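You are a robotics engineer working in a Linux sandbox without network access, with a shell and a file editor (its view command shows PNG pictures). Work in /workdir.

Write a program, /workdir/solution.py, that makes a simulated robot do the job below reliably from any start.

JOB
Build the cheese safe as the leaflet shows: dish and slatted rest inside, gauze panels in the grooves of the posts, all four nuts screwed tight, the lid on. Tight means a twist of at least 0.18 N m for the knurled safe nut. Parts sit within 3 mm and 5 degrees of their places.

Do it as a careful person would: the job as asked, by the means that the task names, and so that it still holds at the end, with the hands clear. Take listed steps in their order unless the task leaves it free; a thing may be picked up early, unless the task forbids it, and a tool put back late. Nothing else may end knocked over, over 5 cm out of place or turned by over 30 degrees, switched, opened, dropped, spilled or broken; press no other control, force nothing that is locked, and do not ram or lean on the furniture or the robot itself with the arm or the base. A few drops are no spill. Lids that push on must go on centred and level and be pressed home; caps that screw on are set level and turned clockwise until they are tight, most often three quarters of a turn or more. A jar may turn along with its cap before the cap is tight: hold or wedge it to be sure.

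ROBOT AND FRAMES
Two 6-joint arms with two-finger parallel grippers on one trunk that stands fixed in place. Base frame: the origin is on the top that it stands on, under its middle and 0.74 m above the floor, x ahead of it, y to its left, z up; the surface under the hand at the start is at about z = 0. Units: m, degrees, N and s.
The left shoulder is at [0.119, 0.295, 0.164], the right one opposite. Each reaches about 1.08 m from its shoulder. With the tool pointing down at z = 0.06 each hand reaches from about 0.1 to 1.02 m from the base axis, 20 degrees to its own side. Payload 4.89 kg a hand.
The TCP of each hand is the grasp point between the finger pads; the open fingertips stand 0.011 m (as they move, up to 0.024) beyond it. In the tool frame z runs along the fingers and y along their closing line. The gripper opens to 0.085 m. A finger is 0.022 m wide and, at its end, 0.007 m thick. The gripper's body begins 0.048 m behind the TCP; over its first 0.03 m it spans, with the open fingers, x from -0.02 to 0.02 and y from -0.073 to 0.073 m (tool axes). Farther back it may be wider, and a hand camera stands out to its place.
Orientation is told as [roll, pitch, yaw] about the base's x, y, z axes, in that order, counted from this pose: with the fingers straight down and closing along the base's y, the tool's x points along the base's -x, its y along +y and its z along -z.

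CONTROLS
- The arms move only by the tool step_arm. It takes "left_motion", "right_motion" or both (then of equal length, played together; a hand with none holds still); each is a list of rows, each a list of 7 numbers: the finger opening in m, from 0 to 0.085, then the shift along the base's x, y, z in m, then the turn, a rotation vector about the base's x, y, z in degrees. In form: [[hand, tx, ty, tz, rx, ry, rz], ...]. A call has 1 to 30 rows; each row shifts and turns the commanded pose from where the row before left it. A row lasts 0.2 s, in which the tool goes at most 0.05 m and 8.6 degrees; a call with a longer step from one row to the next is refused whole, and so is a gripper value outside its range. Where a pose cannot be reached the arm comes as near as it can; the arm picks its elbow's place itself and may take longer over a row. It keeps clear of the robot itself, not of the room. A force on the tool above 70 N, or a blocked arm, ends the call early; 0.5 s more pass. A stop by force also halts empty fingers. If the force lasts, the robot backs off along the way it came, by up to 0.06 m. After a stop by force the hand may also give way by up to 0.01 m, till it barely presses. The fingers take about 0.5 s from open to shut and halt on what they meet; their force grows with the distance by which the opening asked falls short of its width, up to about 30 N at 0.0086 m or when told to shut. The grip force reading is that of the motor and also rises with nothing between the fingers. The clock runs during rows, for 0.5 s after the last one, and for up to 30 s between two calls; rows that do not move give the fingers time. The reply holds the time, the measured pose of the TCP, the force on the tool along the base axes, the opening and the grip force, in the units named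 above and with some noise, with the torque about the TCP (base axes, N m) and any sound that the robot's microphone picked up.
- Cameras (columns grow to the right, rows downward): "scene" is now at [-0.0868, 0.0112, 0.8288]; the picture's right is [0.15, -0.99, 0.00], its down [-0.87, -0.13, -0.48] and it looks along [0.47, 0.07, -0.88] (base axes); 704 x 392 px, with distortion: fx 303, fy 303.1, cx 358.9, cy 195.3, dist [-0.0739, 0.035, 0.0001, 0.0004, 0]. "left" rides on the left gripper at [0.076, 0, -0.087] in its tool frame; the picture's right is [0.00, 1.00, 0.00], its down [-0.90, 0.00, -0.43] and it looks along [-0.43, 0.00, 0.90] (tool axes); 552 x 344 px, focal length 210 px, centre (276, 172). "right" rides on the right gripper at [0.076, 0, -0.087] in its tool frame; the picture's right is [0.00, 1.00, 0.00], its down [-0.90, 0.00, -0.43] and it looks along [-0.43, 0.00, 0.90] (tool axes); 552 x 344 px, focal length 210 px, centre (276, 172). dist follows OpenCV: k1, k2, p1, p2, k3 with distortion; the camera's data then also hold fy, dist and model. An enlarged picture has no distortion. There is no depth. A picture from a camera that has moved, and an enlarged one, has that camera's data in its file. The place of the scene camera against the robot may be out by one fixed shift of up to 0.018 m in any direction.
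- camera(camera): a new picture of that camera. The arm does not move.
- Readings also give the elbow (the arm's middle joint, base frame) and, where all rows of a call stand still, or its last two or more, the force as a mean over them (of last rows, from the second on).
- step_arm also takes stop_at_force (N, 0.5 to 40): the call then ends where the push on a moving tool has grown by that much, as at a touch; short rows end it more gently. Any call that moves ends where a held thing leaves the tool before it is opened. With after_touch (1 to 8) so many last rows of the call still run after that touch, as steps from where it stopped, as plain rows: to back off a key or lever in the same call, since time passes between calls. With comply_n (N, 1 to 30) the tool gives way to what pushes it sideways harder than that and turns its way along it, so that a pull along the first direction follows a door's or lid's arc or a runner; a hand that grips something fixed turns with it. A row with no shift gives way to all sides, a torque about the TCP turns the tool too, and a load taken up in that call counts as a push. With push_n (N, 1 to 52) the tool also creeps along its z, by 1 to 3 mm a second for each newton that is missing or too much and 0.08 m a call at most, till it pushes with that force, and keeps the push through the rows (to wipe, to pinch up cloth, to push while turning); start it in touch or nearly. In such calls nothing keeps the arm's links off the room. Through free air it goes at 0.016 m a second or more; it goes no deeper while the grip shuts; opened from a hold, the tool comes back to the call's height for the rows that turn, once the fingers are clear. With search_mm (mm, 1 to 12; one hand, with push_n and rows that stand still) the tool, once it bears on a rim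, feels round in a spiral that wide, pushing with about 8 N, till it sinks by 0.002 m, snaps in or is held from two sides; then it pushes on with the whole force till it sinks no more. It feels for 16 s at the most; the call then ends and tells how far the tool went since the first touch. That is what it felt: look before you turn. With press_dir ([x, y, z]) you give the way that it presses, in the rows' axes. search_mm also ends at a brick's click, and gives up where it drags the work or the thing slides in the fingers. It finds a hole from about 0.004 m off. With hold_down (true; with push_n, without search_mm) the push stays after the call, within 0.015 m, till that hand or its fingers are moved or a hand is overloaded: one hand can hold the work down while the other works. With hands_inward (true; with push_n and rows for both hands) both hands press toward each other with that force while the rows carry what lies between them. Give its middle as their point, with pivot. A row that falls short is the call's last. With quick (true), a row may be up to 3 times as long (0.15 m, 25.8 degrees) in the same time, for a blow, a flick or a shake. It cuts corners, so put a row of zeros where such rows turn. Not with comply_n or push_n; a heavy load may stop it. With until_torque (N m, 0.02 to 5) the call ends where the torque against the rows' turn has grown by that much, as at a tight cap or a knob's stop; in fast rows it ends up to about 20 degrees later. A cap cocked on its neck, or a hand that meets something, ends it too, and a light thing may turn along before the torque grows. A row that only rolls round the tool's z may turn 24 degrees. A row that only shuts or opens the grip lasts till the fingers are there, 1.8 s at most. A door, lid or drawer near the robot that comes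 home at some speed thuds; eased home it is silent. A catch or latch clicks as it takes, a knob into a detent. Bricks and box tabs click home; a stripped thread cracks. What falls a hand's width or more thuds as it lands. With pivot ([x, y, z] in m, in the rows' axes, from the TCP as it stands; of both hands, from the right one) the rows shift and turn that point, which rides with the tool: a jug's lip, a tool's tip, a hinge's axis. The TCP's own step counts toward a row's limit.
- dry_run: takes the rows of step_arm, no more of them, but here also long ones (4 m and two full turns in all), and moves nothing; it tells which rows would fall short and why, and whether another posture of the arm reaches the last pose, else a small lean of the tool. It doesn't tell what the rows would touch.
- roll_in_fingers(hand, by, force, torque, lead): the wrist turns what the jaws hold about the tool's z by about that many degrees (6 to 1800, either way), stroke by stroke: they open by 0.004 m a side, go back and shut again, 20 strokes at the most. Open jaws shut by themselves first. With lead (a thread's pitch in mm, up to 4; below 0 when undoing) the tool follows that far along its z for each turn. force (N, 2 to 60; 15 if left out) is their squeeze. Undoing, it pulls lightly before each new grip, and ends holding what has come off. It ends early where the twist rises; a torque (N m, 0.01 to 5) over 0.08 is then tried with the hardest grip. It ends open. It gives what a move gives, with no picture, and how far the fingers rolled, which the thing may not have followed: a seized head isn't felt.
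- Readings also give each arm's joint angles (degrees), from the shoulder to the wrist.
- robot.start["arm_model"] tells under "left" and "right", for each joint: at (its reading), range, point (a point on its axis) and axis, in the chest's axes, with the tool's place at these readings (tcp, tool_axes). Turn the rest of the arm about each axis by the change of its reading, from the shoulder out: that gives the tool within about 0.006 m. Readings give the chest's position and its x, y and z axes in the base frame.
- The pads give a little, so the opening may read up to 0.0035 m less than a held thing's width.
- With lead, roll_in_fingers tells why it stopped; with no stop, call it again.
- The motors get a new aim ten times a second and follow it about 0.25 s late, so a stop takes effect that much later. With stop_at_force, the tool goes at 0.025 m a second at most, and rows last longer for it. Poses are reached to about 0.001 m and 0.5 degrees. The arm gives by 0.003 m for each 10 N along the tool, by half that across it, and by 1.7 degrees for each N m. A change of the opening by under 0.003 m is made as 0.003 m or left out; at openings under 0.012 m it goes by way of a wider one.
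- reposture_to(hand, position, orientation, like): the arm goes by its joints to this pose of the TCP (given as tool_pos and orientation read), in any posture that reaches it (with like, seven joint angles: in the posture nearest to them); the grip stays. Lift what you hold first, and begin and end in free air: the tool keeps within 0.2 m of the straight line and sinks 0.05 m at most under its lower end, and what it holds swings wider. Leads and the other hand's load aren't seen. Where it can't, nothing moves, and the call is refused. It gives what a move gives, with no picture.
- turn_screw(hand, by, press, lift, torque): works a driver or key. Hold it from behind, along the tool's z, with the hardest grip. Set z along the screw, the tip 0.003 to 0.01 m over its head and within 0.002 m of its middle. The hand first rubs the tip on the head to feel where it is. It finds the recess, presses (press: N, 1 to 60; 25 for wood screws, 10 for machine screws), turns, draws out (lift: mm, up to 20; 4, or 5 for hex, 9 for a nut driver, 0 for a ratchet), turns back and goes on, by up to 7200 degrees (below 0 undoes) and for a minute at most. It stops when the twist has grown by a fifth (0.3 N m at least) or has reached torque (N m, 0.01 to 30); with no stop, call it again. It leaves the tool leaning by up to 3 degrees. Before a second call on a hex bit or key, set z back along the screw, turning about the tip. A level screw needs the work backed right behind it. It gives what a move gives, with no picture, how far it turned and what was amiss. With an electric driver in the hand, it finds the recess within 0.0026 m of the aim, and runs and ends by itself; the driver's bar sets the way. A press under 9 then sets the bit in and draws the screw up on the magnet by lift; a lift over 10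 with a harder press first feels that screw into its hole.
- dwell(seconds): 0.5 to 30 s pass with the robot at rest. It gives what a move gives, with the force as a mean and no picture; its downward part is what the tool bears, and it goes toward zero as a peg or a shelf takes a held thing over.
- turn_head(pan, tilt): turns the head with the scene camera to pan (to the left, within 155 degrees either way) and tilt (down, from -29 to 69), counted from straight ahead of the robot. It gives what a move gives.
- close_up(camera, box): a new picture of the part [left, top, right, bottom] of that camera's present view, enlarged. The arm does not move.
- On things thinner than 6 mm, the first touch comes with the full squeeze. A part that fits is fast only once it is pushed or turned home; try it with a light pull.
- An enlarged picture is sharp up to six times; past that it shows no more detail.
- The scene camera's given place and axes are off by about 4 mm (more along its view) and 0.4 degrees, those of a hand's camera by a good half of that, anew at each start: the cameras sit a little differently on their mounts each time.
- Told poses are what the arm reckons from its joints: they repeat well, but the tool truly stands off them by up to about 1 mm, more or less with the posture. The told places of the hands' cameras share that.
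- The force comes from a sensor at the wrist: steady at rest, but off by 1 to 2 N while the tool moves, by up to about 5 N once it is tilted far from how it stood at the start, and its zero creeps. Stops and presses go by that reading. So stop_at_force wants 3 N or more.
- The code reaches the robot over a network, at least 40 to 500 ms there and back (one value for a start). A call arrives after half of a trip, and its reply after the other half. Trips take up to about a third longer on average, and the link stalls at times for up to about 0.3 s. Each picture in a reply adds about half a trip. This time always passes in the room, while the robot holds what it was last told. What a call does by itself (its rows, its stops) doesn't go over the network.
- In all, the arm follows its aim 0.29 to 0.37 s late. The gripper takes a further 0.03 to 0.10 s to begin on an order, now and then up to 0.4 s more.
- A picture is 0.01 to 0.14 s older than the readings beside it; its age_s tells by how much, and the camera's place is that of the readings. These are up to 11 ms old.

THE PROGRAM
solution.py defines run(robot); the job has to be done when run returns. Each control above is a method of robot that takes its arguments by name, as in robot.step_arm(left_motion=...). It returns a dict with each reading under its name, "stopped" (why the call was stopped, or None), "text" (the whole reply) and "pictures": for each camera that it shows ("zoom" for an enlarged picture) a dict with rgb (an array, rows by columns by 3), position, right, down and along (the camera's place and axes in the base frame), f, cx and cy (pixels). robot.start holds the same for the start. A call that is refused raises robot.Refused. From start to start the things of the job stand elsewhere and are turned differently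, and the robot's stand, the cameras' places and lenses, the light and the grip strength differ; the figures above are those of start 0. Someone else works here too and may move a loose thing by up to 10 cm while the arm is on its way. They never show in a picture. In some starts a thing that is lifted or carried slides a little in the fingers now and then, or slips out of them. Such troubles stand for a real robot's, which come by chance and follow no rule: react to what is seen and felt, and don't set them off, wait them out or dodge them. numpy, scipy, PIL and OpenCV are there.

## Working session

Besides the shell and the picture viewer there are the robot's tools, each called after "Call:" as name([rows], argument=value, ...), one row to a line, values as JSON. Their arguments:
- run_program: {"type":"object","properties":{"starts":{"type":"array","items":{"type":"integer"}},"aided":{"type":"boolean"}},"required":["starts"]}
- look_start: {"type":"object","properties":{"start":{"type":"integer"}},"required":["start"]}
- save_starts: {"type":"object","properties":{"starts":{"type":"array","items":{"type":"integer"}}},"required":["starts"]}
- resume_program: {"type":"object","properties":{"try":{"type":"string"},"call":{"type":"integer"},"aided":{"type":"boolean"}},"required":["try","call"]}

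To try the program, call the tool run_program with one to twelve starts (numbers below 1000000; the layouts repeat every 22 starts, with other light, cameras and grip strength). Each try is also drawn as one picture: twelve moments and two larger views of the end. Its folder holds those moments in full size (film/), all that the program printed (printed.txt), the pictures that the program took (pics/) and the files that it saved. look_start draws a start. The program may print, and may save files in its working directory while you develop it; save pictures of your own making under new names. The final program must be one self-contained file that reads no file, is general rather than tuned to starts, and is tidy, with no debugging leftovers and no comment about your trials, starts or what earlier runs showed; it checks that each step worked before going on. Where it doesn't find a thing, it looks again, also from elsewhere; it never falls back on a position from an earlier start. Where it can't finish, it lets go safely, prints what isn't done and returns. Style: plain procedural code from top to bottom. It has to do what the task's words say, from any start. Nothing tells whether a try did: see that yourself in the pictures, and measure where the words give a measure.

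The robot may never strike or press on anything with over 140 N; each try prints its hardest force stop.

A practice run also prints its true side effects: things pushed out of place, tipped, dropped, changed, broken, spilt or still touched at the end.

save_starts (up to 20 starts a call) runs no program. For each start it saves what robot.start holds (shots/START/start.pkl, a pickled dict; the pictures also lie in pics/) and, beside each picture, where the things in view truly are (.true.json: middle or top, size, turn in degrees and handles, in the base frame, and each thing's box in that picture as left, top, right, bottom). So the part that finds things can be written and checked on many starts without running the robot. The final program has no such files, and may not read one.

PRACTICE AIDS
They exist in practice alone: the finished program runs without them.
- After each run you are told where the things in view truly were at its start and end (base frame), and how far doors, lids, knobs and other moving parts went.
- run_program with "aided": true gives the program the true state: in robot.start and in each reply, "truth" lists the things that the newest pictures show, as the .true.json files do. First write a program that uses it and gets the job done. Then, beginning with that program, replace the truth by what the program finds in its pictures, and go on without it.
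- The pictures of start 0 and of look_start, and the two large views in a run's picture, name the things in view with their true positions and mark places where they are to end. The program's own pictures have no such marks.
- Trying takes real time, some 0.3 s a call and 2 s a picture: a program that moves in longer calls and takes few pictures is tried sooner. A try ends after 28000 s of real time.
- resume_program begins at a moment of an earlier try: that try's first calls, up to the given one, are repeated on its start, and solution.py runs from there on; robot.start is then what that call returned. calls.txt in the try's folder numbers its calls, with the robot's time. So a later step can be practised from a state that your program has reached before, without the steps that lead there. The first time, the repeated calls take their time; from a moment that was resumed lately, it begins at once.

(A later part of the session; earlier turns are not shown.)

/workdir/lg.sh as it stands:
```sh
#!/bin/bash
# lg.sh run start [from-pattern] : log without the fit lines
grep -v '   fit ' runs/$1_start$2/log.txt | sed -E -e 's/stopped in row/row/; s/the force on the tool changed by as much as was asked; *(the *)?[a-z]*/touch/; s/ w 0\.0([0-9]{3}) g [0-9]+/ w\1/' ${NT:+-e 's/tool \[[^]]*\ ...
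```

```bash
cd /workdir && for s in 279 281 282 283 284 285 286 287 288 289; do echo "== $s"; NT=1 W=170 ./lg.sh 041 $s "MODE" | grep -E "STATE|lever touch|lever plan|levered|closed|RESULT|HARD|SLIP|chunk" | sed -E 's/STATE (short 2|long 1) \[[^]]*\] \[[^]]*\]//; s/ T \[[^]]*\]//g; s/stop tool \[[^]]*\]//; s/lever plan (left|right) (short 2|long 1) cost [0-9.]+ \[[^]]*\]/PLAN \1/' | awk '/chunk/{c=$0; sub(/^ *[0-9.]+ /,"",c); sub(/lag \[/,"",c); sub(/\|[^]]*\]/,"",c); getline; sub(/.*TRUE/,"",$0); print "      " c $0; next} {print}' | cut -c1-170; done | head -330
```

```text
== 279
 169.5 PLAN right length 0.109 stop [146.8 -79.5 26.9 | 0.7 -30.2 -91.0] touch [229.4 -169.4 31.7 | 21.4 -0.3 44.3]
 207.3 lever touch [-0.8 9.9 4.4 | 0.2 -0.0 -0.0] F [0.6, -1.3, -0.2] w304  F [0.4, 0.7, 1.4] T [0.01, 
      chunk 0 0.0 -0.9 -1.9  F [2.8, -5.0, 1.3] w315 | stop F [-3.1, 3.8, 2.2] None  [([0.186, -0.125, 0.013], -45.0, 90)]
      chunk 6 -0.2 -0.8 -2.9  F [5.0, -5.8, 2.3] w313 | stop F [-4.1, 5.2, 2.2] None  [([0.184, -0.122, 0.025], -45.0, 90)]
      chunk 12 0.4 -0.1 -1.4  F [1.5, -0.9, -0.7] w313 | stop F [-0.3, 1.8, 3.3] None  [([0.178, -0.118, 0.039], -45.0, 90)]
      chunk 18 0.1 -0.1 -0.0  F [1.4, -0.7, -0.3] w304 | stop F [-0.7, 1.9, 3.7] None  [([0.172, -0.111, 0.048], -45.0, 90)]
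      chunk 24 -0.2 -0.1 -0.5  F [1.3, -0.2, -0.3] w304 | stop F [1.0, 0.4, -0.6] None  [([0.168, -0.107, 0.052], -45.0, 90)]
      chunk 30 0.5 -0.6 -0.3  F [0.3, -0.7, 0.6] w304 | stop F [1.0, 0.2, -0.7] None  [([0.168, -0.107, 0.052], -45.0, 90)]
      chunk 36 -0.4 -0.2 0.1  F [-0.1, -0.5, 0.0] w304 | stop F [0.8, 0.4, -0.6] None  [([0.167, -0.107, 0.053], -45.0, 90)]
 226.6 levered F [-0.1, -0.5, 0.0] w304  F [0.8, 0.4, -0.6] w 0.0000 g 19
 226.6  TRUE [([0.167, -0.107, 0.053], -45.0, 90)]
 229.2 closed F [1.8, -2.7, 0.8] w076
 257.9 RESULT levered mode 0
 266.9  TRUE [([0.217, -0.117, 0.003], 126.0, 90)]
 266.9 RESULT tilt 90 mode 0
 266.9 PLAN left length 0.109 stop [165.8 -171.9 25.6 | -0.7 -45.5 -8.9] touch [270.6 -105.4 30.9 | -22.0 -0.7 -54.3]
 306.1 lever touch [-0.7 -8.0 3.3 | -0.5 0.3 -0.3] F [1.5, 0.5, 1.0] w299  F [0.3, -1.7, -1.0] T [-0.0
      chunk 0 -0.5 1.2 -1.2  F [3.8, 3.0, 0.5] w308 | stop F [-4.9, -4.4, 4.4] None  [([0.209, -0.122, 0.012], 124.0, 80)]
      chunk 6 0.3 0.1 -0.1  F [1.6, 1.0, 0.0] w299 | stop F [0.1, -1.1, -1.5] None  [([0.212, -0.12, 0.003], 125.0, 90)]
      chunk 12 -0.4 -0.1 -0.6  F [2.2, 0.8, -0.1] w299 | stop F [0.4, -1.1, -2.2] None  [([0.212, -0.12, 0.003], 125.0, 90)]
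      chunk 18 0.2 0.4 -0.1  F [2.3, 0.6, -0.2] w299 | stop F [0.5, -1.1, -2.0] None  [([0.212, -0.12, 0.003], 125.0, 90)]
      chunk 24 -0.3 0.5 -0.7  F [2.3, 1.2, -0.5] w299 | stop F [0.3, -1.1, -2.0] None  [([0.212, -0.12, 0.003], 125.0, 90)]
      chunk 30 -0.6 0.1 -0.4  F [2.1, 0.9, 0.0] w299 | stop F [0.5, -0.9, -2.0] None  [([0.212, -0.12, 0.003], 125.0, 90)]
      chunk 36 -0.4 0.4 -0.2  F [1.7, 1.2, -0.1] w299 | stop F [0.2, -0.9, -2.1] None  [([0.212, -0.12, 0.003], 125.0, 90)]
      chunk 42 -0.5 0.6 0.2  F [0.6, -0.1, 0.5] w299 | stop F [0.4, -1.1, -2.5] None  [([0.212, -0.12, 0.003], 125.0, 90)]
 328.3 levered F [0.6, -0.1, 0.5] w299  F [0.4, -1.1, -2.5] w 0.0000 g 20
 328.3  TRUE [([0.212, -0.12, 0.003], 125.0, 90)]
 330.9 closed F [0.5, -0.3, 0.4] w000
 337.2 RESULT TROUBLE mode 1 the fingers did not get hold of the short 2
 352.6  TRUE [([0.212, -0.12, 0.003], 125.0, 90)]
 352.6 RESULT tilt 88 mode 1
 352.6 RESULT no plan mode 2
 352.6 PLAN left length 0.109 stop [149.9 -159.2 25.7 | 1.0 -31.3 -10.5] touch [251.9 -92.3 32.5 | -20.5 -0.3 -55.0]
 413.6 lever touch [0.4 3.0 0.3 | 0.1 -0.0 -0.2] F [0.7, -0.1, 1.0] w299  F [-0.4, -0.3, -1.6] T [-0.02
 424.2 levered F [1.1, 0.2, 0.5] w299  F [-0.5, -0.1, -1.3] w 0.0000 g 20
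 424.2  TRUE [([0.212, -0.12, 0.003], 125.0, 90)]
 426.3 closed F [1.1, 0.3, 0.3] w000
 432.3 RESULT TROUBLE mode 0 the fingers did not get hold of the short 2
 461.9  TRUE [([0.212, -0.12, 0.003], 125.0, 90)]
 461.9 RESULT tilt 89 mode 0
== 281
 167.5 RESULT no plan mode 2
 167.5 PLAN right length 0.109 stop [129.9 -47.4 27.7 | 0.1 -30.3 -90.0] touch [213.6 -136.3 31.9 | 21.7 0.2 45.0]
 228.4 lever touch [-0.8 8.1 3.2 | -0.0 -0.1 -0.1] F [1.2, 1.4, 1.4] w302  F [-0.4, -0.5, 0.8] T [0.08
      chunk 0 0.5 -0.9 -2.0  F [5.7, -1.0, 2.4] w313 | stop F [-3.9, 2.6, 1.9] None  [([0.187, -0.079, 0.013], -46.0, 90)]
      chunk 6 0.4 -0.7 -2.8  F [6.3, -0.6, 5.2] w310 | stop F [-5.0, 4.2, 1.9] None  [([0.184, -0.076, 0.025], -46.0, 90)]
      chunk 12 0.1 0.2 -2.6  F [5.3, 2.2, 6.2] w313 | stop F [-5.1, 3.8, 3.0] None  [([0.178, -0.069, 0.039], -46.0, 90)]
      chunk 18 0.7 0.4 -0.5  F [2.7, 4.0, 3.9] w302 | stop F [0.2, 0.0, 0.6] None  [([0.174, -0.064, 0.049], -45.0, 90)]
      chunk 24 0.7 0.4 -0.1  F [2.3, 5.1, 4.1] w302 | stop F [0.2, -0.4, -0.5] None  [([0.169, -0.059, 0.052], -44.0, 90)]
      chunk 30 0.9 -0.6 -0.3  F [2.0, 3.7, 2.5] w302 | stop F [0.1, -0.3, -0.5] None  [([0.169, -0.059, 0.052], -45.0, 90)]
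      chunk 36 0.2 -0.5 -0.1  F [1.2, 1.3, 0.9] w302 | stop F [0.1, -0.4, -0.3] None  [([0.169, -0.059, 0.053], -45.0, 90)]
 245.8 levered F [1.2, 1.3, 0.9] w302  F [0.1, -0.4, -0.3] w 0.0000 g 24
 245.8  TRUE [([0.169, -0.059, 0.053], -45.0, 90)]
 248.1 closed F [3.8, -1.2, 1.2] w076
 274.9 RESULT levered mode 0
 283.3  TRUE [([0.205, -0.061, 0.003], 134.0, 90)]
 283.3 RESULT tilt 90 mode 0
 283.3 PLAN left length 0.109 stop [125.3 -129.2 25.1 | 0.0 -45.0 -0.7] touch [219.0 -47.7 30.2 | -22.0 0.0 -45.7]
 316.4 RESULT shoved
 322.2  TRUE [([0.183, -0.083, 0.003], 135.0, 90)]
 322.2 PLAN left length 0.109 stop [125.6 -130.5 27.3 | -0.8 -44.2 0.5] touch [218.6 -48.0 30.3 | -23.0 0.1 -45.1]
 336.9 RESULT TROUBLE mode 1 the right arm has no clear way
 358.3  TRUE [([0.183, -0.083, 0.003], 135.0, 90)]
 358.3 RESULT tilt 89 mode 1
 358.3 RESULT no plan mode 2
 358.3 PLAN right length 0.109 stop [133.5 -29.4 26.2 | 0.6 -29.5 -90.6] touch [216.7 -118.8 29.8 | 22.0 -0.7 44.7]
 427.6 lever touch [-0.2 8.5 3.5 | 0.5 0.1 -0.2] F [1.5, 1.9, 1.0] w299  F [0.0, -0.5, 0.9] T [0.1, 0.
 438.0 levered F [0.9, 1.5, 1.7] w299  F [0.0, -1.0, -0.6] w 0.0000 g 26
 438.0  TRUE [([0.156, -0.056, 0.053], 137.0, 90)]
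 439.8 closed F [3.5, -0.9, 1.2] w076
 468.0 RESULT levered mode 0
 475.6  TRUE [([0.168, -0.086, 0.003], -55.0, 90)]
 475.6 RESULT tilt 90 mode 0
== 282
 148.5 PLAN right length 0.109 stop [136.0 58.1 27.2 | -0.2 -30.0 -44.1] touch [223.1 -26.5 30.8 | 22.0 0.2 45.8]
 181.3 lever touch [-1.0 8.2 3.1 | -0.3 -0.2 0.2] F [0.4, -1.0, 0.3] w304  F [0.7, -0.4, -0.4] T [-0.03,
      chunk 0 -0.1 -0.9 -0.9  F [2.9, -4.0, 0.6] w311 | stop F [-2.6, 3.0, 1.2] None  [([0.181, 0.016, 0.012], 136.0, 90)]
      chunk 6 -0.8 -0.9 -2.4  F [3.9, -6.7, 2.2] w311 | stop F [-3.5, 3.8, 1.5] None  [([0.178, 0.019, 0.024], 136.0, 90)]
      chunk 12 -0.6 -0.9 -2.8  F [6.5, -8.1, 2.5] w317 | stop F [-8.0, 8.8, 7.1] None  [([0.171, 0.025, 0.038], 136.0, 90)]
      chunk 18 0.3 0.0 -0.1  F [0.8, -3.0, -0.9] w304 | stop F [0.8, -0.2, -1.2] None  [([0.168, 0.027, 0.049], 136.0, 90)]
      chunk 24 0.1 -0.1 0.0  F [1.9, -2.6, -0.5] w304 | stop F [1.0, -0.2, -1.7] None  [([0.163, 0.032, 0.053], 136.0, 90)]
      chunk 30 0.1 -0.2 -0.0  F [0.6, -2.2, -0.4] w304 | stop F [1.1, -0.2, -1.8] None  [([0.163, 0.032, 0.053], 136.0, 90)]
      chunk 36 0.2 -0.1 0.4  F [0.4, -1.1, 0.1] w304 | stop F [1.0, -0.3, -1.8] None  [([0.163, 0.033, 0.053], 136.0, 90)]
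 195.3 levered F [0.4, -1.1, 0.1] w304  F [1.0, -0.3, -1.8] w 0.0000 g 19
 195.3  TRUE [([0.163, 0.033, 0.053], 136.0, 90)]
 196.8 closed F [2.7, -3.0, 0.2] w085
 202.0 RESULT TROUBLE mode 0 the fingers did not get hold of the short 2
 219.4  TRUE [([0.197, 0.0, 0.003], 136.0, 90)]
 219.4 RESULT tilt 89 mode 0
 219.4 PLAN left length 0.109 stop [254.6 -46.4 25.5 | 0.6 -45.9 -179.4] touch [160.6 34.6 31.5 | 21.6 -0.9 -134.0]
 255.0 lever touch [-0.1 -3.9 0.3 | -0.1 -0.1 -0.1] F [0.9, 0.0, -1.2] w301  F [-0.4, -0.4, 0.4] T 
      chunk 0 0.0 -0.3 0.0  F [0.9, -0.3, -2.2] w301 | stop F [-0.6, -0.7, 0.1] None  [([0.197, 0.0, 0.003], 136.0, 90)]
      chunk 6 0.0 -0.4 0.1  F [1.2, -0.5, -3.1] w301 | stop F [-0.6, -0.4, 0.2] None  [([0.197, 0.0, 0.003], 136.0, 90)]
      chunk 12 0.1 0.5 0.2  F [1.6, -0.1, -3.3] w301 | stop F [-0.7, -0.7, 0.4] None  [([0.197, 0.0, 0.003], 136.0, 90)]
      chunk 18 -0.0 0.4 -0.0  F [1.2, -0.1, -3.4] w301 | stop F [-0.6, -0.1, 0.4] None  [([0.197, 0.0, 0.003], 136.0, 90)]
      chunk 24 0.1 -0.2 0.2  F [1.3, -0.1, -3.6] w301 | stop F [-0.5, -0.4, 0.2] None  [([0.197, 0.0, 0.003], 136.0, 90)]
      chunk 30 -0.5 -0.1 0.2  F [1.6, -0.2, -3.2] w301 | stop F [-0.6, -0.5, 0.3] None  [([0.197, 0.0, 0.003], 136.0, 90)]
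      chunk 36 -0.5 0.2 0.5  F [0.8, 0.0, -2.6] w301 | stop F [-0.6, -0.5, 0.4] None  [([0.197, 0.0, 0.003], 136.0, 90)]
      chunk 42 -0.5 0.0 0.1  F [0.4, 0.3, -1.0] w301 | stop F [-0.6, -0.5, 0.5] None  [([0.197, 0.0, 0.003], 136.0, 90)]
 271.0 levered F [0.4, 0.3, -1.0] w301  F [-0.6, -0.5, 0.5] w 0.0000 g 19
 271.0  TRUE [([0.197, 0.0, 0.003], 136.0, 90)]
 272.3 closed F [0.4, 0.1, -0.9] w000
 289.0 RESULT TROUBLE mode 1 the fingers did not get hold of the short 2
 298.6  TRUE [([0.197, 0.0, 0.003], 136.0, 90)]
 298.6 RESULT tilt 90 mode 1
 298.6 RESULT no plan mode 2
 298.6 PLAN right length 0.109 stop [145.0 49.6 27.2 | 0.3 -29.8 -44.4] touch [232.0 -35.1 30.3 | 22.2 -0.2 45.8]
 359.5 lever touch [-1.0 6.4 2.7 | 0.4 -0.0 0.1] F [0.2, -1.5, 0.5] w301  F [0.8, 0.0, -0.3] T [-0.09,
 369.6 levered F [0.6, -1.4, 0.5] w301  F [0.7, -0.2, -2.1] w 0.0000 g 19
 369.6  TRUE [([0.172, 0.023, 0.053], 137.0, 90)]
 371.0 closed F [2.1, -3.7, 0.1] w085
 376.2 RESULT TROUBLE mode 0 the fingers did not get hold of the short 2
 393.0  TRUE [([0.207, -0.01, 0.003], 136.0, 90)]
 393.0 RESULT tilt 89 mode 0
 393.0 PLAN left length 0.109 stop [264.5 -55.3 25.6 | 1.3 -45.8 -179.8] touch [170.2 25.6 30.7 | 22.1 -1.3 -133.9]
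 433.0 lever touch [-0.5 8.2 4.0 | -0.1 -0.2 0.2] F [0.8, 0.0, -1.9] w301  F [0.3, -1.9, 2.8] T [0.
 444.2 levered F [0.5, 0.4, 2.1] w340  F [-0.2, -1.4, -0.3] w 0.0000 g 19
 444.2  TRUE [([0.243, -0.045, 0.054], 137.0, 90)]
 450.0 closed F [0.4, 0.1, 2.7] w229
 466.5 RESULT TROUBLE mode 1 the fingers did not get hold of the short 2
 476.8  TRUE [([0.199, -0.003, 0.003], 136.0, 90)]
 476.8 RESULT tilt 90 mode 1
== 283
 156.0 RESULT no plan mode 2
 156.0 PLAN right length 0.109 stop [268.5 -145.1 26.4 | -0.5 -30.2 -134.0] touch [146.5 -150.3 30.9 | -21.5 -0.2 90.7]
 218.4 lever touch [-0.0 -12.1 5.8 | -0.5 -0.2 0.0] F [-5.9, 1.1, -0.7] w312  F [4.8, 1.0, 0.7] T
      chunk 0 -0.1 0.3 -1.1  F [-9.7, 2.1, 2.0] w315 | stop F [9.4, 1.7, 1.6] None  [([0.211, -0.149, 0.012], 91.0, 100)]
      chunk 6 -0.4 -0.1 -2.4  F [-13.7, 2.2, 5.3] w315 | stop F [10.3, 1.4, 2.0] None  [([0.216, -0.149, 0.024], 91.0, 114)]
      chunk 12 -0.4 -1.1 -0.5  F [-7.9, 1.9, 3.5] w319 | stop F [9.2, 1.1, 5.1] None  [([0.225, -0.149, 0.04], 91.0, 135)]
      chunk 18 -0.2 -0.5 1.0  F [-3.1, 1.8, 1.8] w308 | stop F [1.4, 1.2, -1.0] None  [([0.228, -0.149, 0.05], 90.0, 153)]
      chunk 24 0.4 -1.2 1.1  F [-3.3, 2.4, 1.8] w304 | stop F [1.0, 1.1, -0.9] None  [([0.236, -0.149, 0.053], 90.0, 165)]
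      chunk 30 -0.2 5.9 -2.5  F [-3.4, 1.8, 1.2] w304 | stop F [1.5, 0.8, -1.0] None  [([0.236, -0.149, 0.053], 90.0, 165)]
      chunk 36 -0.2 17.1 -4.0  F [-3.5, 1.6, 1.4] w304 | stop F [1.4, 1.2, -0.4] None  [([0.236, -0.149, 0.053], 90.0, 165)]
 230.7 levered F [-3.5, 1.6, 1.4] w304  F [1.4, 1.2, -0.4] w 0.0000 g 24
 230.7  TRUE [([0.236, -0.149, 0.053], 90.0, 165)]
 232.0 closed F [-7.3, 1.5, 5.5] w112
 245.9 RESULT TROUBLE mode 0 the fingers did not get hold of the short 2
 280.7  TRUE [([0.187, -0.149, 0.003], 90.0, 90)]
 280.7 RESULT tilt 89 mode 0
 280.7 PLAN right length 0.109 stop [260.8 -141.5 27.4 | 1.7 -44.7 -136.1] touch [136.7 -148.8 30.2 | -23.1 0.6 90.1]
 323.8 lever touch [-1.0 -10.4 4.5 | -0.2 -0.0 0.2] F [-2.2, 1.0, 0.8] w296  F [1.8, 2.1, 0.2] T [
      chunk 0 0.1 0.6 -0.3  F [-2.0, 1.3, 0.2] w296 | stop F [2.0, 1.5, -0.5] None  [([0.196, -0.149, 0.003], 90.0, 90)]
      chunk 6 0.1 -0.1 -0.7  F [-2.3, 1.2, 0.7] w296 | stop F [1.7, 1.1, -0.3] None  [([0.196, -0.149, 0.003], 90.0, 90)]
      chunk 12 0.4 0.0 -0.4  F [-3.2, 1.0, 0.6] w296 | stop F [1.7, 0.9, -0.8] None  [([0.196, -0.149, 0.003], 90.0, 90)]
      chunk 18 0.8 0.5 -0.5  F [-3.9, 1.8, 1.2] w296 | stop F [2.0, 0.9, -0.8] None  [([0.196, -0.149, 0.003], 90.0, 90)]
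      chunk 24 0.5 0.7 -0.2  F [-3.5, 2.0, 1.1] w296 | stop F [1.4, 0.9, -0.9] None  [([0.196, -0.149, 0.003], 90.0, 90)]
      chunk 30 0.4 -0.2 -0.3  F [-4.2, 2.4, 1.7] w296 | stop F [1.7, 1.1, -0.8] None  [([0.196, -0.149, 0.003], 90.0, 90)]
      chunk 36 0.2 0.4 0.0  F [-2.5, 1.9, 0.3] w296 | stop F [1.9, 1.3, -0.9] None  [([0.196, -0.149, 0.003], 90.0, 90)]
      chunk 42 0.4 0.3 -0.5  F [-0.5, 1.2, 0.0] w296 | stop F [1.8, 1.2, -1.2] None  [([0.196, -0.149, 0.003], 90.0, 90)]
 339.8 levered F [-0.5, 1.2, 0.0] w296  F [1.8, 1.2, -1.2] w 0.0000 g 24
 339.8  TRUE [([0.196, -0.149, 0.003], 90.0, 90)]
 341.1 closed F [-0.9, 1.2, 0.0] w000
 346.4 RESULT TROUBLE mode 1 the fingers did not get hold of the short 2
 386.8  TRUE [([0.196, -0.149, 0.003], 90.0, 90)]
 386.8 RESULT tilt 90 mode 1
 386.8 RESULT no plan mode 2
 386.8 PLAN right length 0.109 stop [268.0 -144.9 26.9 | 0.7 -30.5 -135.6] touch [145.9 -148.1 30.5 | -22.0 0.8 89.8]
 445.9 lever touch [0.2 -11.3 5.3 | -0.3 -0.0 -0.1] F [-5.3, 1.0, -0.3] w304  F [4.0, 0.8, 0.0] T
 455.9 levered F [-1.2, 1.4, -0.5] w300  F [0.7, 1.1, -0.4] w 0.0000 g 24
 455.9  TRUE [([0.236, -0.149, 0.053], 90.0, 165)]
 457.1 closed F [-5.2, 1.0, 0.9] w080
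 462.8 RESULT TROUBLE mode 0 the fingers did not get hold of the short 2
== 284
 181.4 RESULT no plan mode 2
 181.4 PLAN left length 0.109 stop [145.1 9.7 28.6 | 0.6 -29.9 89.9] touch [228.5 99.0 31.2 | -22.4 0.3 -44.8]
 253.8 lever touch [-0.2 -11.0 4.4 | 0.0 0.1 -0.2] F [2.5, 1.7, -1.2] w307  F [-3.4, -1.5, 3.3] T [-0.33
      chunk 0 -0.4 0.0 -1.8  F [6.1, 5.2, -0.2] w317 | stop F [-6.9, -4.8, 4.8] None  [([0.185, 0.054, 0.013], 135.0, 79)]
      chunk 6 -0.8 -0.7 -2.6  F [5.6, 4.5, 1.3] w307 | stop F [-7.7, -6.1, 5.4] None  [([0.182, 0.051, 0.025], 135.0, 65)]
      chunk 12 -0.7 -0.7 -0.1  F [3.4, 0.0, -0.4] w320 | stop F [-6.2, -3.8, 6.2] None  [([0.175, 0.045, 0.04], 135.0, 44)]
      chunk 18 -0.1 -0.5 0.8  F [0.5, -2.6, -2.5] w304 | stop F [-0.8, 1.0, 1.7] None  [([0.172, 0.042, 0.049], 135.0, 28)]
      chunk 24 -0.4 -0.9 1.6  F [0.8, -2.4, -2.2] w300 | stop F [-1.1, 0.9, 1.5] None  [([0.166, 0.036, 0.053], 135.0, 16)]
      chunk 30 -0.2 -1.0 1.0  F [0.6, -1.5, -2.1] w300 | stop F [-1.1, 0.9, 1.7] None  [([0.167, 0.036, 0.053], 135.0, 16)]
      chunk 36 0.1 -1.8 0.1  F [0.2, -0.5, -1.1] w300 | stop F [-0.9, 1.0, 1.4] None  [([0.166, 0.036, 0.053], 135.0, 16)]
 274.7 levered F [0.2, -0.5, -1.1] w300  F [-0.9, 1.0, 1.4] w 0.0000 g 18
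 274.7  TRUE [([0.166, 0.036, 0.053], 135.0, 16)]
 277.7 closed F [2.0, 1.1, -1.0] w079
 300.0 RESULT levered mode 0
 308.9  TRUE [([0.215, 0.029, 0.003], 119.0, 90)]
 308.9 RESULT tilt 89 mode 0
 308.9 PLAN right length 0.109 stop [171.9 89.6 26.6 | 0.9 -45.1 -16.6] touch [238.3 -15.3 31.0 | 22.4 -0.5 29.0]
 353.8 lever touch [-0.4 8.2 3.6 | 0.0 0.2 -0.1] F [-0.2, 0.8, 1.2] w300  F [-0.4, 1.9, 2.7] T [-0.1
      chunk 0 0.4 -0.7 -1.2  F [1.9, -2.1, 2.5] w307 | stop F [-2.8, 5.2, 4.2] None  [([0.209, 0.039, 0.012], 119.0, 90)]
      chunk 6 -0.3 -0.4 -2.5  F [1.9, -6.5, 4.7] w307 | stop F [-4.4, 8.4, 4.1] None  [([0.208, 0.042, 0.024], 119.0, 90)]
      chunk 12 -0.3 -0.3 -3.5  F [1.9, -7.2, 7.7] w304 | stop F [-4.8, 9.8, 2.1] None  [([0.205, 0.048, 0.034], 119.0, 90)]
      chunk 18 0.2 0.3 -0.3  F [-1.7, 0.3, 2.3] w300 | stop F [-1.1, 1.8, 2.5] None  [([0.201, 0.055, 0.045], 119.0, 90)]
      chunk 24 0.8 0.2 -0.0  F [-2.3, 0.7, 2.2] w300 | stop F [-0.3, 1.1, 1.1] None  [([0.197, 0.062, 0.052], 119.0, 90)]
      chunk 30 0.6 -0.2 -0.3  F [-2.1, 1.5, 2.6] w300 | stop F [-0.2, 1.4, 0.9] None  [([0.193, 0.068, 0.054], 119.0, 90)]
      chunk 36 0.2 -0.1 -0.0  F [-1.5, 0.0, 1.8] w300 | stop F [-0.2, 1.4, 1.0] None  [([0.193, 0.068, 0.054], 119.0, 90)]
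      chunk 42 0.3 -0.2 -0.2  F [-0.1, -0.3, 0.8] w300 | stop F [-0.4, 1.1, 1.0] None  [([0.193, 0.068, 0.054], 119.0, 90)]
 377.9 levered F [-0.1, -0.3, 0.8] w300  F [-0.4, 1.1, 1.0] w 0.0000 g 19
 377.9  TRUE [([0.193, 0.068, 0.054], 119.0, 90)]
 380.9 closed F [1.4, -2.3, 2.2] w079
 408.9 RESULT levered mode 1
 418.3  TRUE [([0.239, -0.052, 0.054], 135.0, 90)]
 418.3 RESULT tilt 0 mode 1
== 285
 178.4 PLAN left length 0.109 stop [141.8 -38.3 28.4 | -0.1 -29.4 46.7] touch [225.2 49.9 30.9 | -22.6 -0.1 -43.4]
 199.3 RESULT TROUBLE mode 0 the long 1 is not where it was
 239.4  TRUE [([0.213, 0.072, 0.003], 137.0, 90)]
 239.4 RESULT tilt 89 mode 0
 239.4 PLAN left length 0.109 stop [167.4 13.6 24.7 | -1.3 -45.3 92.6] touch [247.3 108.6 31.8 | -21.1 -0.4 -43.4]
 276.6 lever touch [-0.5 -10.5 4.5 | -0.3 -0.2 -0.3] F [-0.4, 0.0, -0.6] w301  F [1.6, -2.5, 1.1] T [0.
      chunk 0 0.1 0.9 -1.1  F [2.9, 2.7, -0.1] w304 | stop F [-1.4, -5.0, 4.5] None  [([0.204, 0.063, 0.012], 137.0, 80)]
      chunk 6 -0.0 0.8 -1.7  F [3.8, 3.8, 1.1] w304 | stop F [-1.9, -6.4, 4.3] None  [([0.202, 0.06, 0.024], 137.0, 67)]
      chunk 12 -0.3 0.7 -2.8  F [3.8, 5.2, 2.6] w304 | stop F [-2.9, -8.0, 3.3] None  [([0.198, 0.055, 0.034], 137.0, 54)]
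      chunk 18 -0.2 -0.4 -0.9  F [2.0, 2.9, 1.8] w311 | stop F [-0.4, -4.2, 0.4] None  [([0.191, 0.048, 0.046], 137.0, 35)]
      chunk 24 0.2 0.4 -0.9  F [1.5, 1.9, 1.7] w311 | stop F [-1.1, -4.2, 2.3] None  [([0.185, 0.043, 0.052], 137.0, 21)]
      chunk 30 -0.1 0.6 0.0  F [-0.3, 1.0, -0.7] w301 | stop F [1.8, -1.9, -0.7] None  [([0.182, 0.039, 0.054], 137.0, 10)]
      chunk 36 0.1 0.7 0.3  F [0.0, 0.9, 0.1] w301 | stop F [1.7, -1.8, -0.9] None  [([0.182, 0.039, 0.054], 137.0, 10)]
      chunk 42 -0.1 0.3 -0.0  F [-0.1, 0.6, -0.1] w301 | stop F [1.7, -1.8, -0.7] None  [([0.182, 0.039, 0.054], 137.0, 9)]
 299.5 levered F [-0.1, 0.6, -0.1] w301  F [1.7, -1.8, -0.7] w 0.0000 g 26
 299.5  TRUE [([0.182, 0.039, 0.054], 137.0, 9)]
 302.4 closed F [1.3, 2.5, 0.5] w077
 330.4 RESULT levered mode 1
 338.9  TRUE [([0.184, 0.102, 0.055], 135.0, 0)]
 338.9 RESULT tilt 0 mode 1
 361.6 closed F [-1.5, 0.8, 2.3] w059
 364.7 RESULT TROUBLE mode 2 the left arm has no clear way
 396.3  TRUE [([0.181, 0.101, 0.055], 135.0, 0)]
 396.3 RESULT tilt 0 mode 2
== 286
 170.1 PLAN left length 0.175 stop [163.8 -126.3 28.9 | 11.8 -5.1 34.0] touch [293.5 5.9 48.0 | -17.5 -4.0 -46.3]
 211.2 lever touch [-0.7 -4.1 4.1 | -0.2 -0.2 0.1] F [1.8, 1.7, -0.8] w309  F [0.1, -1.9, -0.5] T [0.
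      chunk 0 0.6 2.0 -0.5  F [4.5, 4.4, 0.2] w313 | stop F [-3.5, -4.7, 0.8] None  [([0.233, -0.056, 0.023], -136.0, 85)]
      chunk 6 0.1 1.8 -1.6  F [5.4, 5.3, 1.2] w313 | stop F [-4.5, -5.7, 0.1] None  [([0.23, -0.057, 0.034], -135.0, 85)]
      chunk 12 -0.4 1.2 -3.0  F [5.7, 7.0, 2.2] w313 | stop F [-5.1, -6.6, 0.1] None  [([0.226, -0.06, 0.045], -134.0, 85)]
      chunk 18 -0.5 0.9 -4.5  F [2.0, 1.8, -0.5] w309 | stop F [-1.6, -3.4, -2.8] None  [([0.22, -0.064, 0.059], -133.0, 86)]
      chunk 24 0.8 0.2 -0.2  F [0.6, 1.3, -0.5] w304 | stop F [0.3, -1.4, -0.1] None  [([0.214, -0.068, 0.065], -133.0, 90)]
      chunk 30 0.5 0.6 -0.1  F [1.2, 1.8, -0.8] w304 | stop F [0.3, -1.5, -0.3] None  [([0.208, -0.075, 0.073], -133.0, 90)]
      chunk 36 0.8 0.3 -0.4  F [0.6, 1.9, -0.4] w304 | stop F [0.0, -1.3, -0.4] None  [([0.201, -0.083, 0.079], -133.0, 90)]
      chunk 42 1.1 0.2 -0.2  F [0.3, 1.5, -0.9] w304 | stop F [0.0, -1.2, -0.2] None  [([0.193, -0.091, 0.083], -133.0, 90)]
      chunk 48 0.5 0.6 0.0  F [0.8, 0.7, -1.2] w304 | stop F [0.2, -1.5, -0.2] None  [([0.193, -0.091, 0.084], -133.0, 90)]
      chunk 54 0.8 0.7 0.1  F [0.6, 0.8, -1.3] w304 | stop F [0.2, -1.1, -0.4] None  [([0.193, -0.091, 0.084], -133.0, 90)]
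      chunk 60 0.7 0.5 0.3  F [1.1, 0.7, -0.9] w304 | stop F [0.1, -1.1, -0.3] None  [([0.193, -0.091, 0.084], -133.0, 90)]
 240.1 levered F [1.1, 0.7, -0.9] w304  F [0.1, -1.1, -0.3] w 0.0000 g 35
 240.1  TRUE [([0.193, -0.091, 0.084], -133.0, 90)]
 242.5 closed F [2.2, 1.8, -0.7] w061
 261.3 RESULT levered mode 0
 269.7  TRUE [([0.24, 0.054, 0.087], 45.0, 90)]
 269.7 RESULT tilt 90 mode 0
 290.4 closed F [3.4, -0.8, 0.0] w061
 330.8  TRUE [([0.174, 0.142, 0.003], -52.0, 90)]
 330.8 PLAN left length 0.109 stop [139.3 63.4 24.4 | -0.1 -45.7 82.8] touch [232.9 144.9 30.7 | -21.5 0.4 -52.3]
 370.4 lever touch [-0.5 -9.5 4.3 | -0.1 -0.0 0.1] F [1.0, 0.0, -0.3] w304  F [0.0, -1.4, 3.6] T [-0.05
      chunk 0 -0.4 1.1 -1.3  F [2.8, 2.7, -0.3] w309 | stop F [-2.3, -4.1, 4.0] None  [([0.165, 0.136, 0.012], -53.0, 100)]
      chunk 6 -0.6 0.6 -2.0  F [4.1, 4.1, 0.2] w309 | stop F [-2.2, -6.1, 5.3] None  [([0.162, 0.134, 0.023], -54.0, 113)]
      chunk 12 -0.6 0.1 -3.7  F [6.3, 5.5, 4.0] w309 | stop F [-4.1, -6.2, 3.7] None  [([0.157, 0.13, 0.034], -54.0, 126)]
      chunk 18 0.1 -0.4 -1.4  F [3.1, 1.8, 1.3] w313 | stop F [-0.6, -1.8, 1.1] None  [([0.149, 0.125, 0.046], -53.0, 145)]
      chunk 24 0.4 -0.4 -1.3  F [2.3, 1.3, 1.4] w313 | stop F [-1.2, -2.0, 2.2] None  [([0.142, 0.12, 0.052], -54.0, 159)]
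      chunk 30 -0.1 -0.0 -0.6  F [0.6, 1.0, -0.5] w304 | stop F [1.2, 0.0, 0.3] None  [([0.138, 0.117, 0.054], -54.0, 170)]
      chunk 36 0.2 0.2 -0.5  F [0.9, 0.2, -0.9] w304 | stop F [1.1, 0.0, 0.4] None  [([0.138, 0.117, 0.054], -54.0, 170)]
      chunk 42 -0.2 0.2 -0.5  F [1.2, -0.4, -0.5] w304 | stop F [1.1, 0.2, 0.4] None  [([0.138, 0.117, 0.054], -54.0, 170)]
 392.1 levered F [1.2, -0.4, -0.5] w304  F [1.1, 0.2, 0.4] w 0.0000 g 35
 392.1  TRUE [([0.138, 0.117, 0.054], -54.0, 170)]
 394.9 closed F [4.1, 1.9, -0.4] w071
 424.0 RESULT levered mode 1
 432.4  TRUE [([0.24, 0.053, 0.055], -45.0, 180)]
 432.4 RESULT tilt 0 mode 1
== 287
 152.6 PLAN right length 0.175 stop [107.2 128.6 28.0 | -0.3 -29.6 1.6] touch [246.1 1.7 31.2 | 22.1 0.4 46.5]
 190.9 lever touch [-1.1 8.4 3.3 | -0.2 0.0 -0.1] F [1.3, -0.7, 0.3] w304  F [0.0, 0.7, 2.2] T [-0.08, 0
      chunk 0 -0.7 -1.4 -0.9  F [3.2, -4.0, -0.1] w316 | stop F [-3.4, 3.6, 3.7] None  [([0.178, 0.067, 0.012], -43.0, 90)]
      chunk 6 -0.3 -1.5 -1.2  F [4.1, -3.2, 0.3] w316 | stop F [-4.4, 4.6, 3.8] None  [([0.176, 0.068, 0.023], -43.0, 90)]
      chunk 12 -0.4 -1.7 -1.7  F [5.1, -5.2, 1.9] w316 | stop F [-5.2, 5.4, 3.8] None  [([0.174, 0.07, 0.034], -43.0, 90)]
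      chunk 18 -0.5 -1.1 -2.8  F [6.5, -6.5, 4.6] w316 | stop F [-5.8, 6.1, 3.8] None  [([0.17, 0.074, 0.045], -43.0, 90)]
      chunk 24 -0.4 -0.3 -3.3  F [6.4, -6.4, 5.4] w312 | stop F [-6.0, 6.2, 5.2] None  [([0.164, 0.079, 0.055], -43.0, 90)]
      chunk 30 -0.0 -0.7 -0.1  F [1.4, -0.9, -0.2] w304 | stop F [-1.2, 1.3, 4.0] None  [([0.16, 0.083, 0.067], -43.0, 90)]
      chunk 36 0.0 -0.7 0.4  F [1.1, -0.9, -0.5] w304 | stop F [-1.5, 1.9, 4.7] None  [([0.153, 0.09, 0.075], -43.0, 90)]
      chunk 42 0.2 0.2 0.3  F [1.6, -0.1, -0.5] w304 | stop F [0.2, 0.4, 0.5] None  [([0.146, 0.096, 0.081], -43.0, 90)]
      chunk 48 0.3 -0.2 0.6  F [0.7, -0.7, -0.5] w304 | stop F [0.1, 0.4, 0.5] None  [([0.139, 0.103, 0.085], -43.0, 90)]
      chunk 54 -0.3 -0.1 -0.1  F [1.3, -0.2, -0.4] w304 | stop F [0.3, 0.4, 0.7] None  [([0.137, 0.105, 0.086], -43.0, 90)]
      chunk 60 -0.3 0.1 0.5  F [0.4, -0.6, 0.6] w304 | stop F [0.1, 0.4, 0.4] None  [([0.137, 0.105, 0.086], -43.0, 90)]
      chunk 66 -0.3 0.0 0.4  F [0.8, -0.7, -0.4] w304 | stop F [0.1, 0.5, 0.6] None  [([0.137, 0.105, 0.086], -43.0, 90)]
 215.2 levered F [0.8, -0.7, -0.4] w304  F [0.1, 0.5, 0.6] w 0.0000 g 14
 215.2  TRUE [([0.137, 0.105, 0.086], -43.0, 90)]
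 216.7 closed F [1.8, -1.5, 0.5] w068
 242.1 RESULT levered mode 1
 249.0  TRUE [([0.252, -0.04, 0.087], 135.0, 90)]
 249.0 RESULT tilt 90 mode 1
 303.3 closed F [0.0, -0.8, 2.9] w060
 329.1  TRUE [([0.197, 0.152, 0.024], -83.0, 90)]
 329.1 PLAN right length 0.175 stop [201.6 164.0 46.9 | -30.0 0.0 -38.0] touch [218.9 -28.8 52.5 | 22.0 0.0 7.0]
 360.8 RESULT TROUBLE mode 2 the right arm has no clear way
 369.3  TRUE [([0.197, 0.152, 0.024], -83.0, 90)]
 369.3 RESULT tilt 90 mode 2
 369.3 PLAN left length 0.109 stop [238.6 157.6 47.8 | 0.0 -30.0 -172.9] touch [118.2 142.6 51.4 | 22.0 0.0 -82.9]
 393.4 RESULT TROUBLE mode 0 the long 1 is not where it was
 426.1  TRUE [([0.346, 0.17, 0.024], -87.0, 90)]
 426.1 RESULT tilt 90 mode 0
== 288
 160.1 RESULT no plan mode 2
 160.1 PLAN left length 0.109 stop [294.1 149.7 27.6 | -1.1 -30.7 -179.3] touch [172.8 149.3 32.6 | 21.3 0.9 -89.8]
 229.0 lever touch [-0.3 -2.2 0.6 | -0.0 0.2 -0.0] F [0.0, 0.1, -0.2] w304  F [0.7, 0.0, 0.0] T [-0
      chunk 0 -0.1 -0.0 -0.5  F [-0.5, -0.4, -0.6] w304 | stop F [0.9, -0.2, 0.2] None  [([0.222, 0.149, 0.003], 90.0, 90)]
      chunk 6 -0.1 0.1 -0.6  F [-0.9, -0.5, -0.5] w304 | stop F [1.1, 0.1, 0.4] None  [([0.222, 0.149, 0.003], 90.0, 90)]
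      chunk 12 0.0 0.3 -0.2  F [-0.8, -0.4, -0.6] w304 | stop F [0.7, -0.2, 0.3] None  [([0.222, 0.149, 0.003], 90.0, 90)]
      chunk 18 0.3 -0.7 -0.4  F [-1.2, -1.0, -0.3] w304 | stop F [1.3, -0.2, 0.4] None  [([0.222, 0.149, 0.003], 90.0, 90)]
      chunk 24 -0.6 -0.1 0.3  F [-0.5, -0.5, 0.0] w304 | stop F [0.8, 0.0, 0.3] None  [([0.222, 0.149, 0.003], 90.0, 90)]
      chunk 30 -0.4 0.0 -0.2  F [-0.7, -0.4, -0.5] w304 | stop F [1.0, -0.1, 0.0] None  [([0.222, 0.149, 0.003], 90.0, 90)]
      chunk 36 -0.1 -0.4 -0.2  F [-1.0, -0.2, -0.4] w304 | stop F [0.9, -0.3, 0.1] None  [([0.222, 0.149, 0.003], 90.0, 90)]
 245.5 levered F [-1.0, -0.2, -0.4] w304  F [0.9, -0.3, 0.1] w 0.0000 g 27
 245.5  TRUE [([0.222, 0.149, 0.003], 90.0, 90)]
 247.4 closed F [-0.8, -0.2, -0.3] w000
 263.2 RESULT TROUBLE mode 0 the fingers did not get hold of the short 2
 285.6  TRUE [([0.222, 0.149, 0.003], 90.0, 90)]
 285.6 RESULT tilt 89 mode 0
 285.6 PLAN left length 0.109 stop [296.4 149.4 28.5 | -1.4 -43.5 -178.8] touch [172.3 148.7 30.5 | 23.5 1.0 -89.7]
 331.7 lever touch [-0.3 9.1 4.1 | 0.2 -0.2 0.2] F [-0.9, -0.7, -0.8] w301  F [1.4, -0.2, 1.7] T [-0
 343.5 levered F [-0.4, 0.0, -0.4] w301  F [0.8, -0.3, 0.4] w 0.0000 g 27
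 343.5  TRUE [([0.266, 0.149, 0.055], 90.0, 7)]
 345.2 closed F [-3.5, 0.9, 1.4] w079
 374.5 RESULT levered mode 1
 383.1  TRUE [([0.238, 0.048, 0.055], 135.0, 0)]
 383.1 RESULT tilt 0 mode 1
== 289
 148.0 PLAN right length 0.109 stop [89.7 176.4 26.2 | 0.2 -45.0 -0.2] touch [213.7 176.4 31.2 | 22.0 -0.2 90.0]
 183.3 lever touch [-0.4 8.3 3.6 | -0.1 0.1 0.0] F [0.8, 0.8, -1.3] w304  F [-0.1, -2.2, 2.4] T [0.05, 0.
      chunk 0 -0.3 -1.5 -1.9  F [4.5, -0.3, -0.7] w312 | stop F [-3.7, -1.2, 2.2] None  [([0.155, 0.155, 0.013], -89.0, 100)]
      chunk 6 0.2 -1.4 -3.0  F [5.3, -0.3, -0.1] w308 | stop F [-4.2, -2.0, 2.2] None  [([0.152, 0.155, 0.024], -89.0, 114)]
      chunk 12 0.5 -0.3 -3.6  F [6.3, 0.2, 3.0] w308 | stop F [-5.4, -1.8, 2.6] None  [([0.145, 0.155, 0.034], -89.0, 127)]
      chunk 18 0.5 -0.4 -2.8  F [5.5, -0.4, 0.8] w316 | stop F [-8.9, -0.6, 7.8] None  [([0.136, 0.154, 0.045], -89.0, 143)]
      chunk 24 0.1 -0.2 -1.7  F [1.5, 0.4, 0.3] w316 | stop F [-3.2, -1.4, 3.7] None  [([0.129, 0.155, 0.052], -88.0, 161)]
      chunk 30 -0.1 -0.4 -0.5  F [0.2, 1.0, -1.9] w304 | stop F [0.1, -1.3, 1.1] None  [([0.123, 0.154, 0.054], -90.0, 172)]
      chunk 36 0.5 -0.3 0.2  F [0.1, 1.2, -1.0] w304 | stop F [0.2, -1.4, 1.0] None  [([0.123, 0.154, 0.054], -90.0, 172)]
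      chunk 42 0.3 -0.4 0.3  F [0.1, -0.2, -1.0] w304 | stop F [0.1, -1.5, 1.4] None  [([0.123, 0.154, 0.054], -90.0, 172)]
 199.4 levered F [0.1, -0.2, -1.0] w304  F [0.1, -1.5, 1.4] w 0.0000 g 23
 199.4  TRUE [([0.123, 0.154, 0.054], -90.0, 172)]
 200.7 closed F [3.5, 0.3, -0.5] w080
 205.8 RESULT TROUBLE mode 1 the fingers did not get hold of the short 2
```

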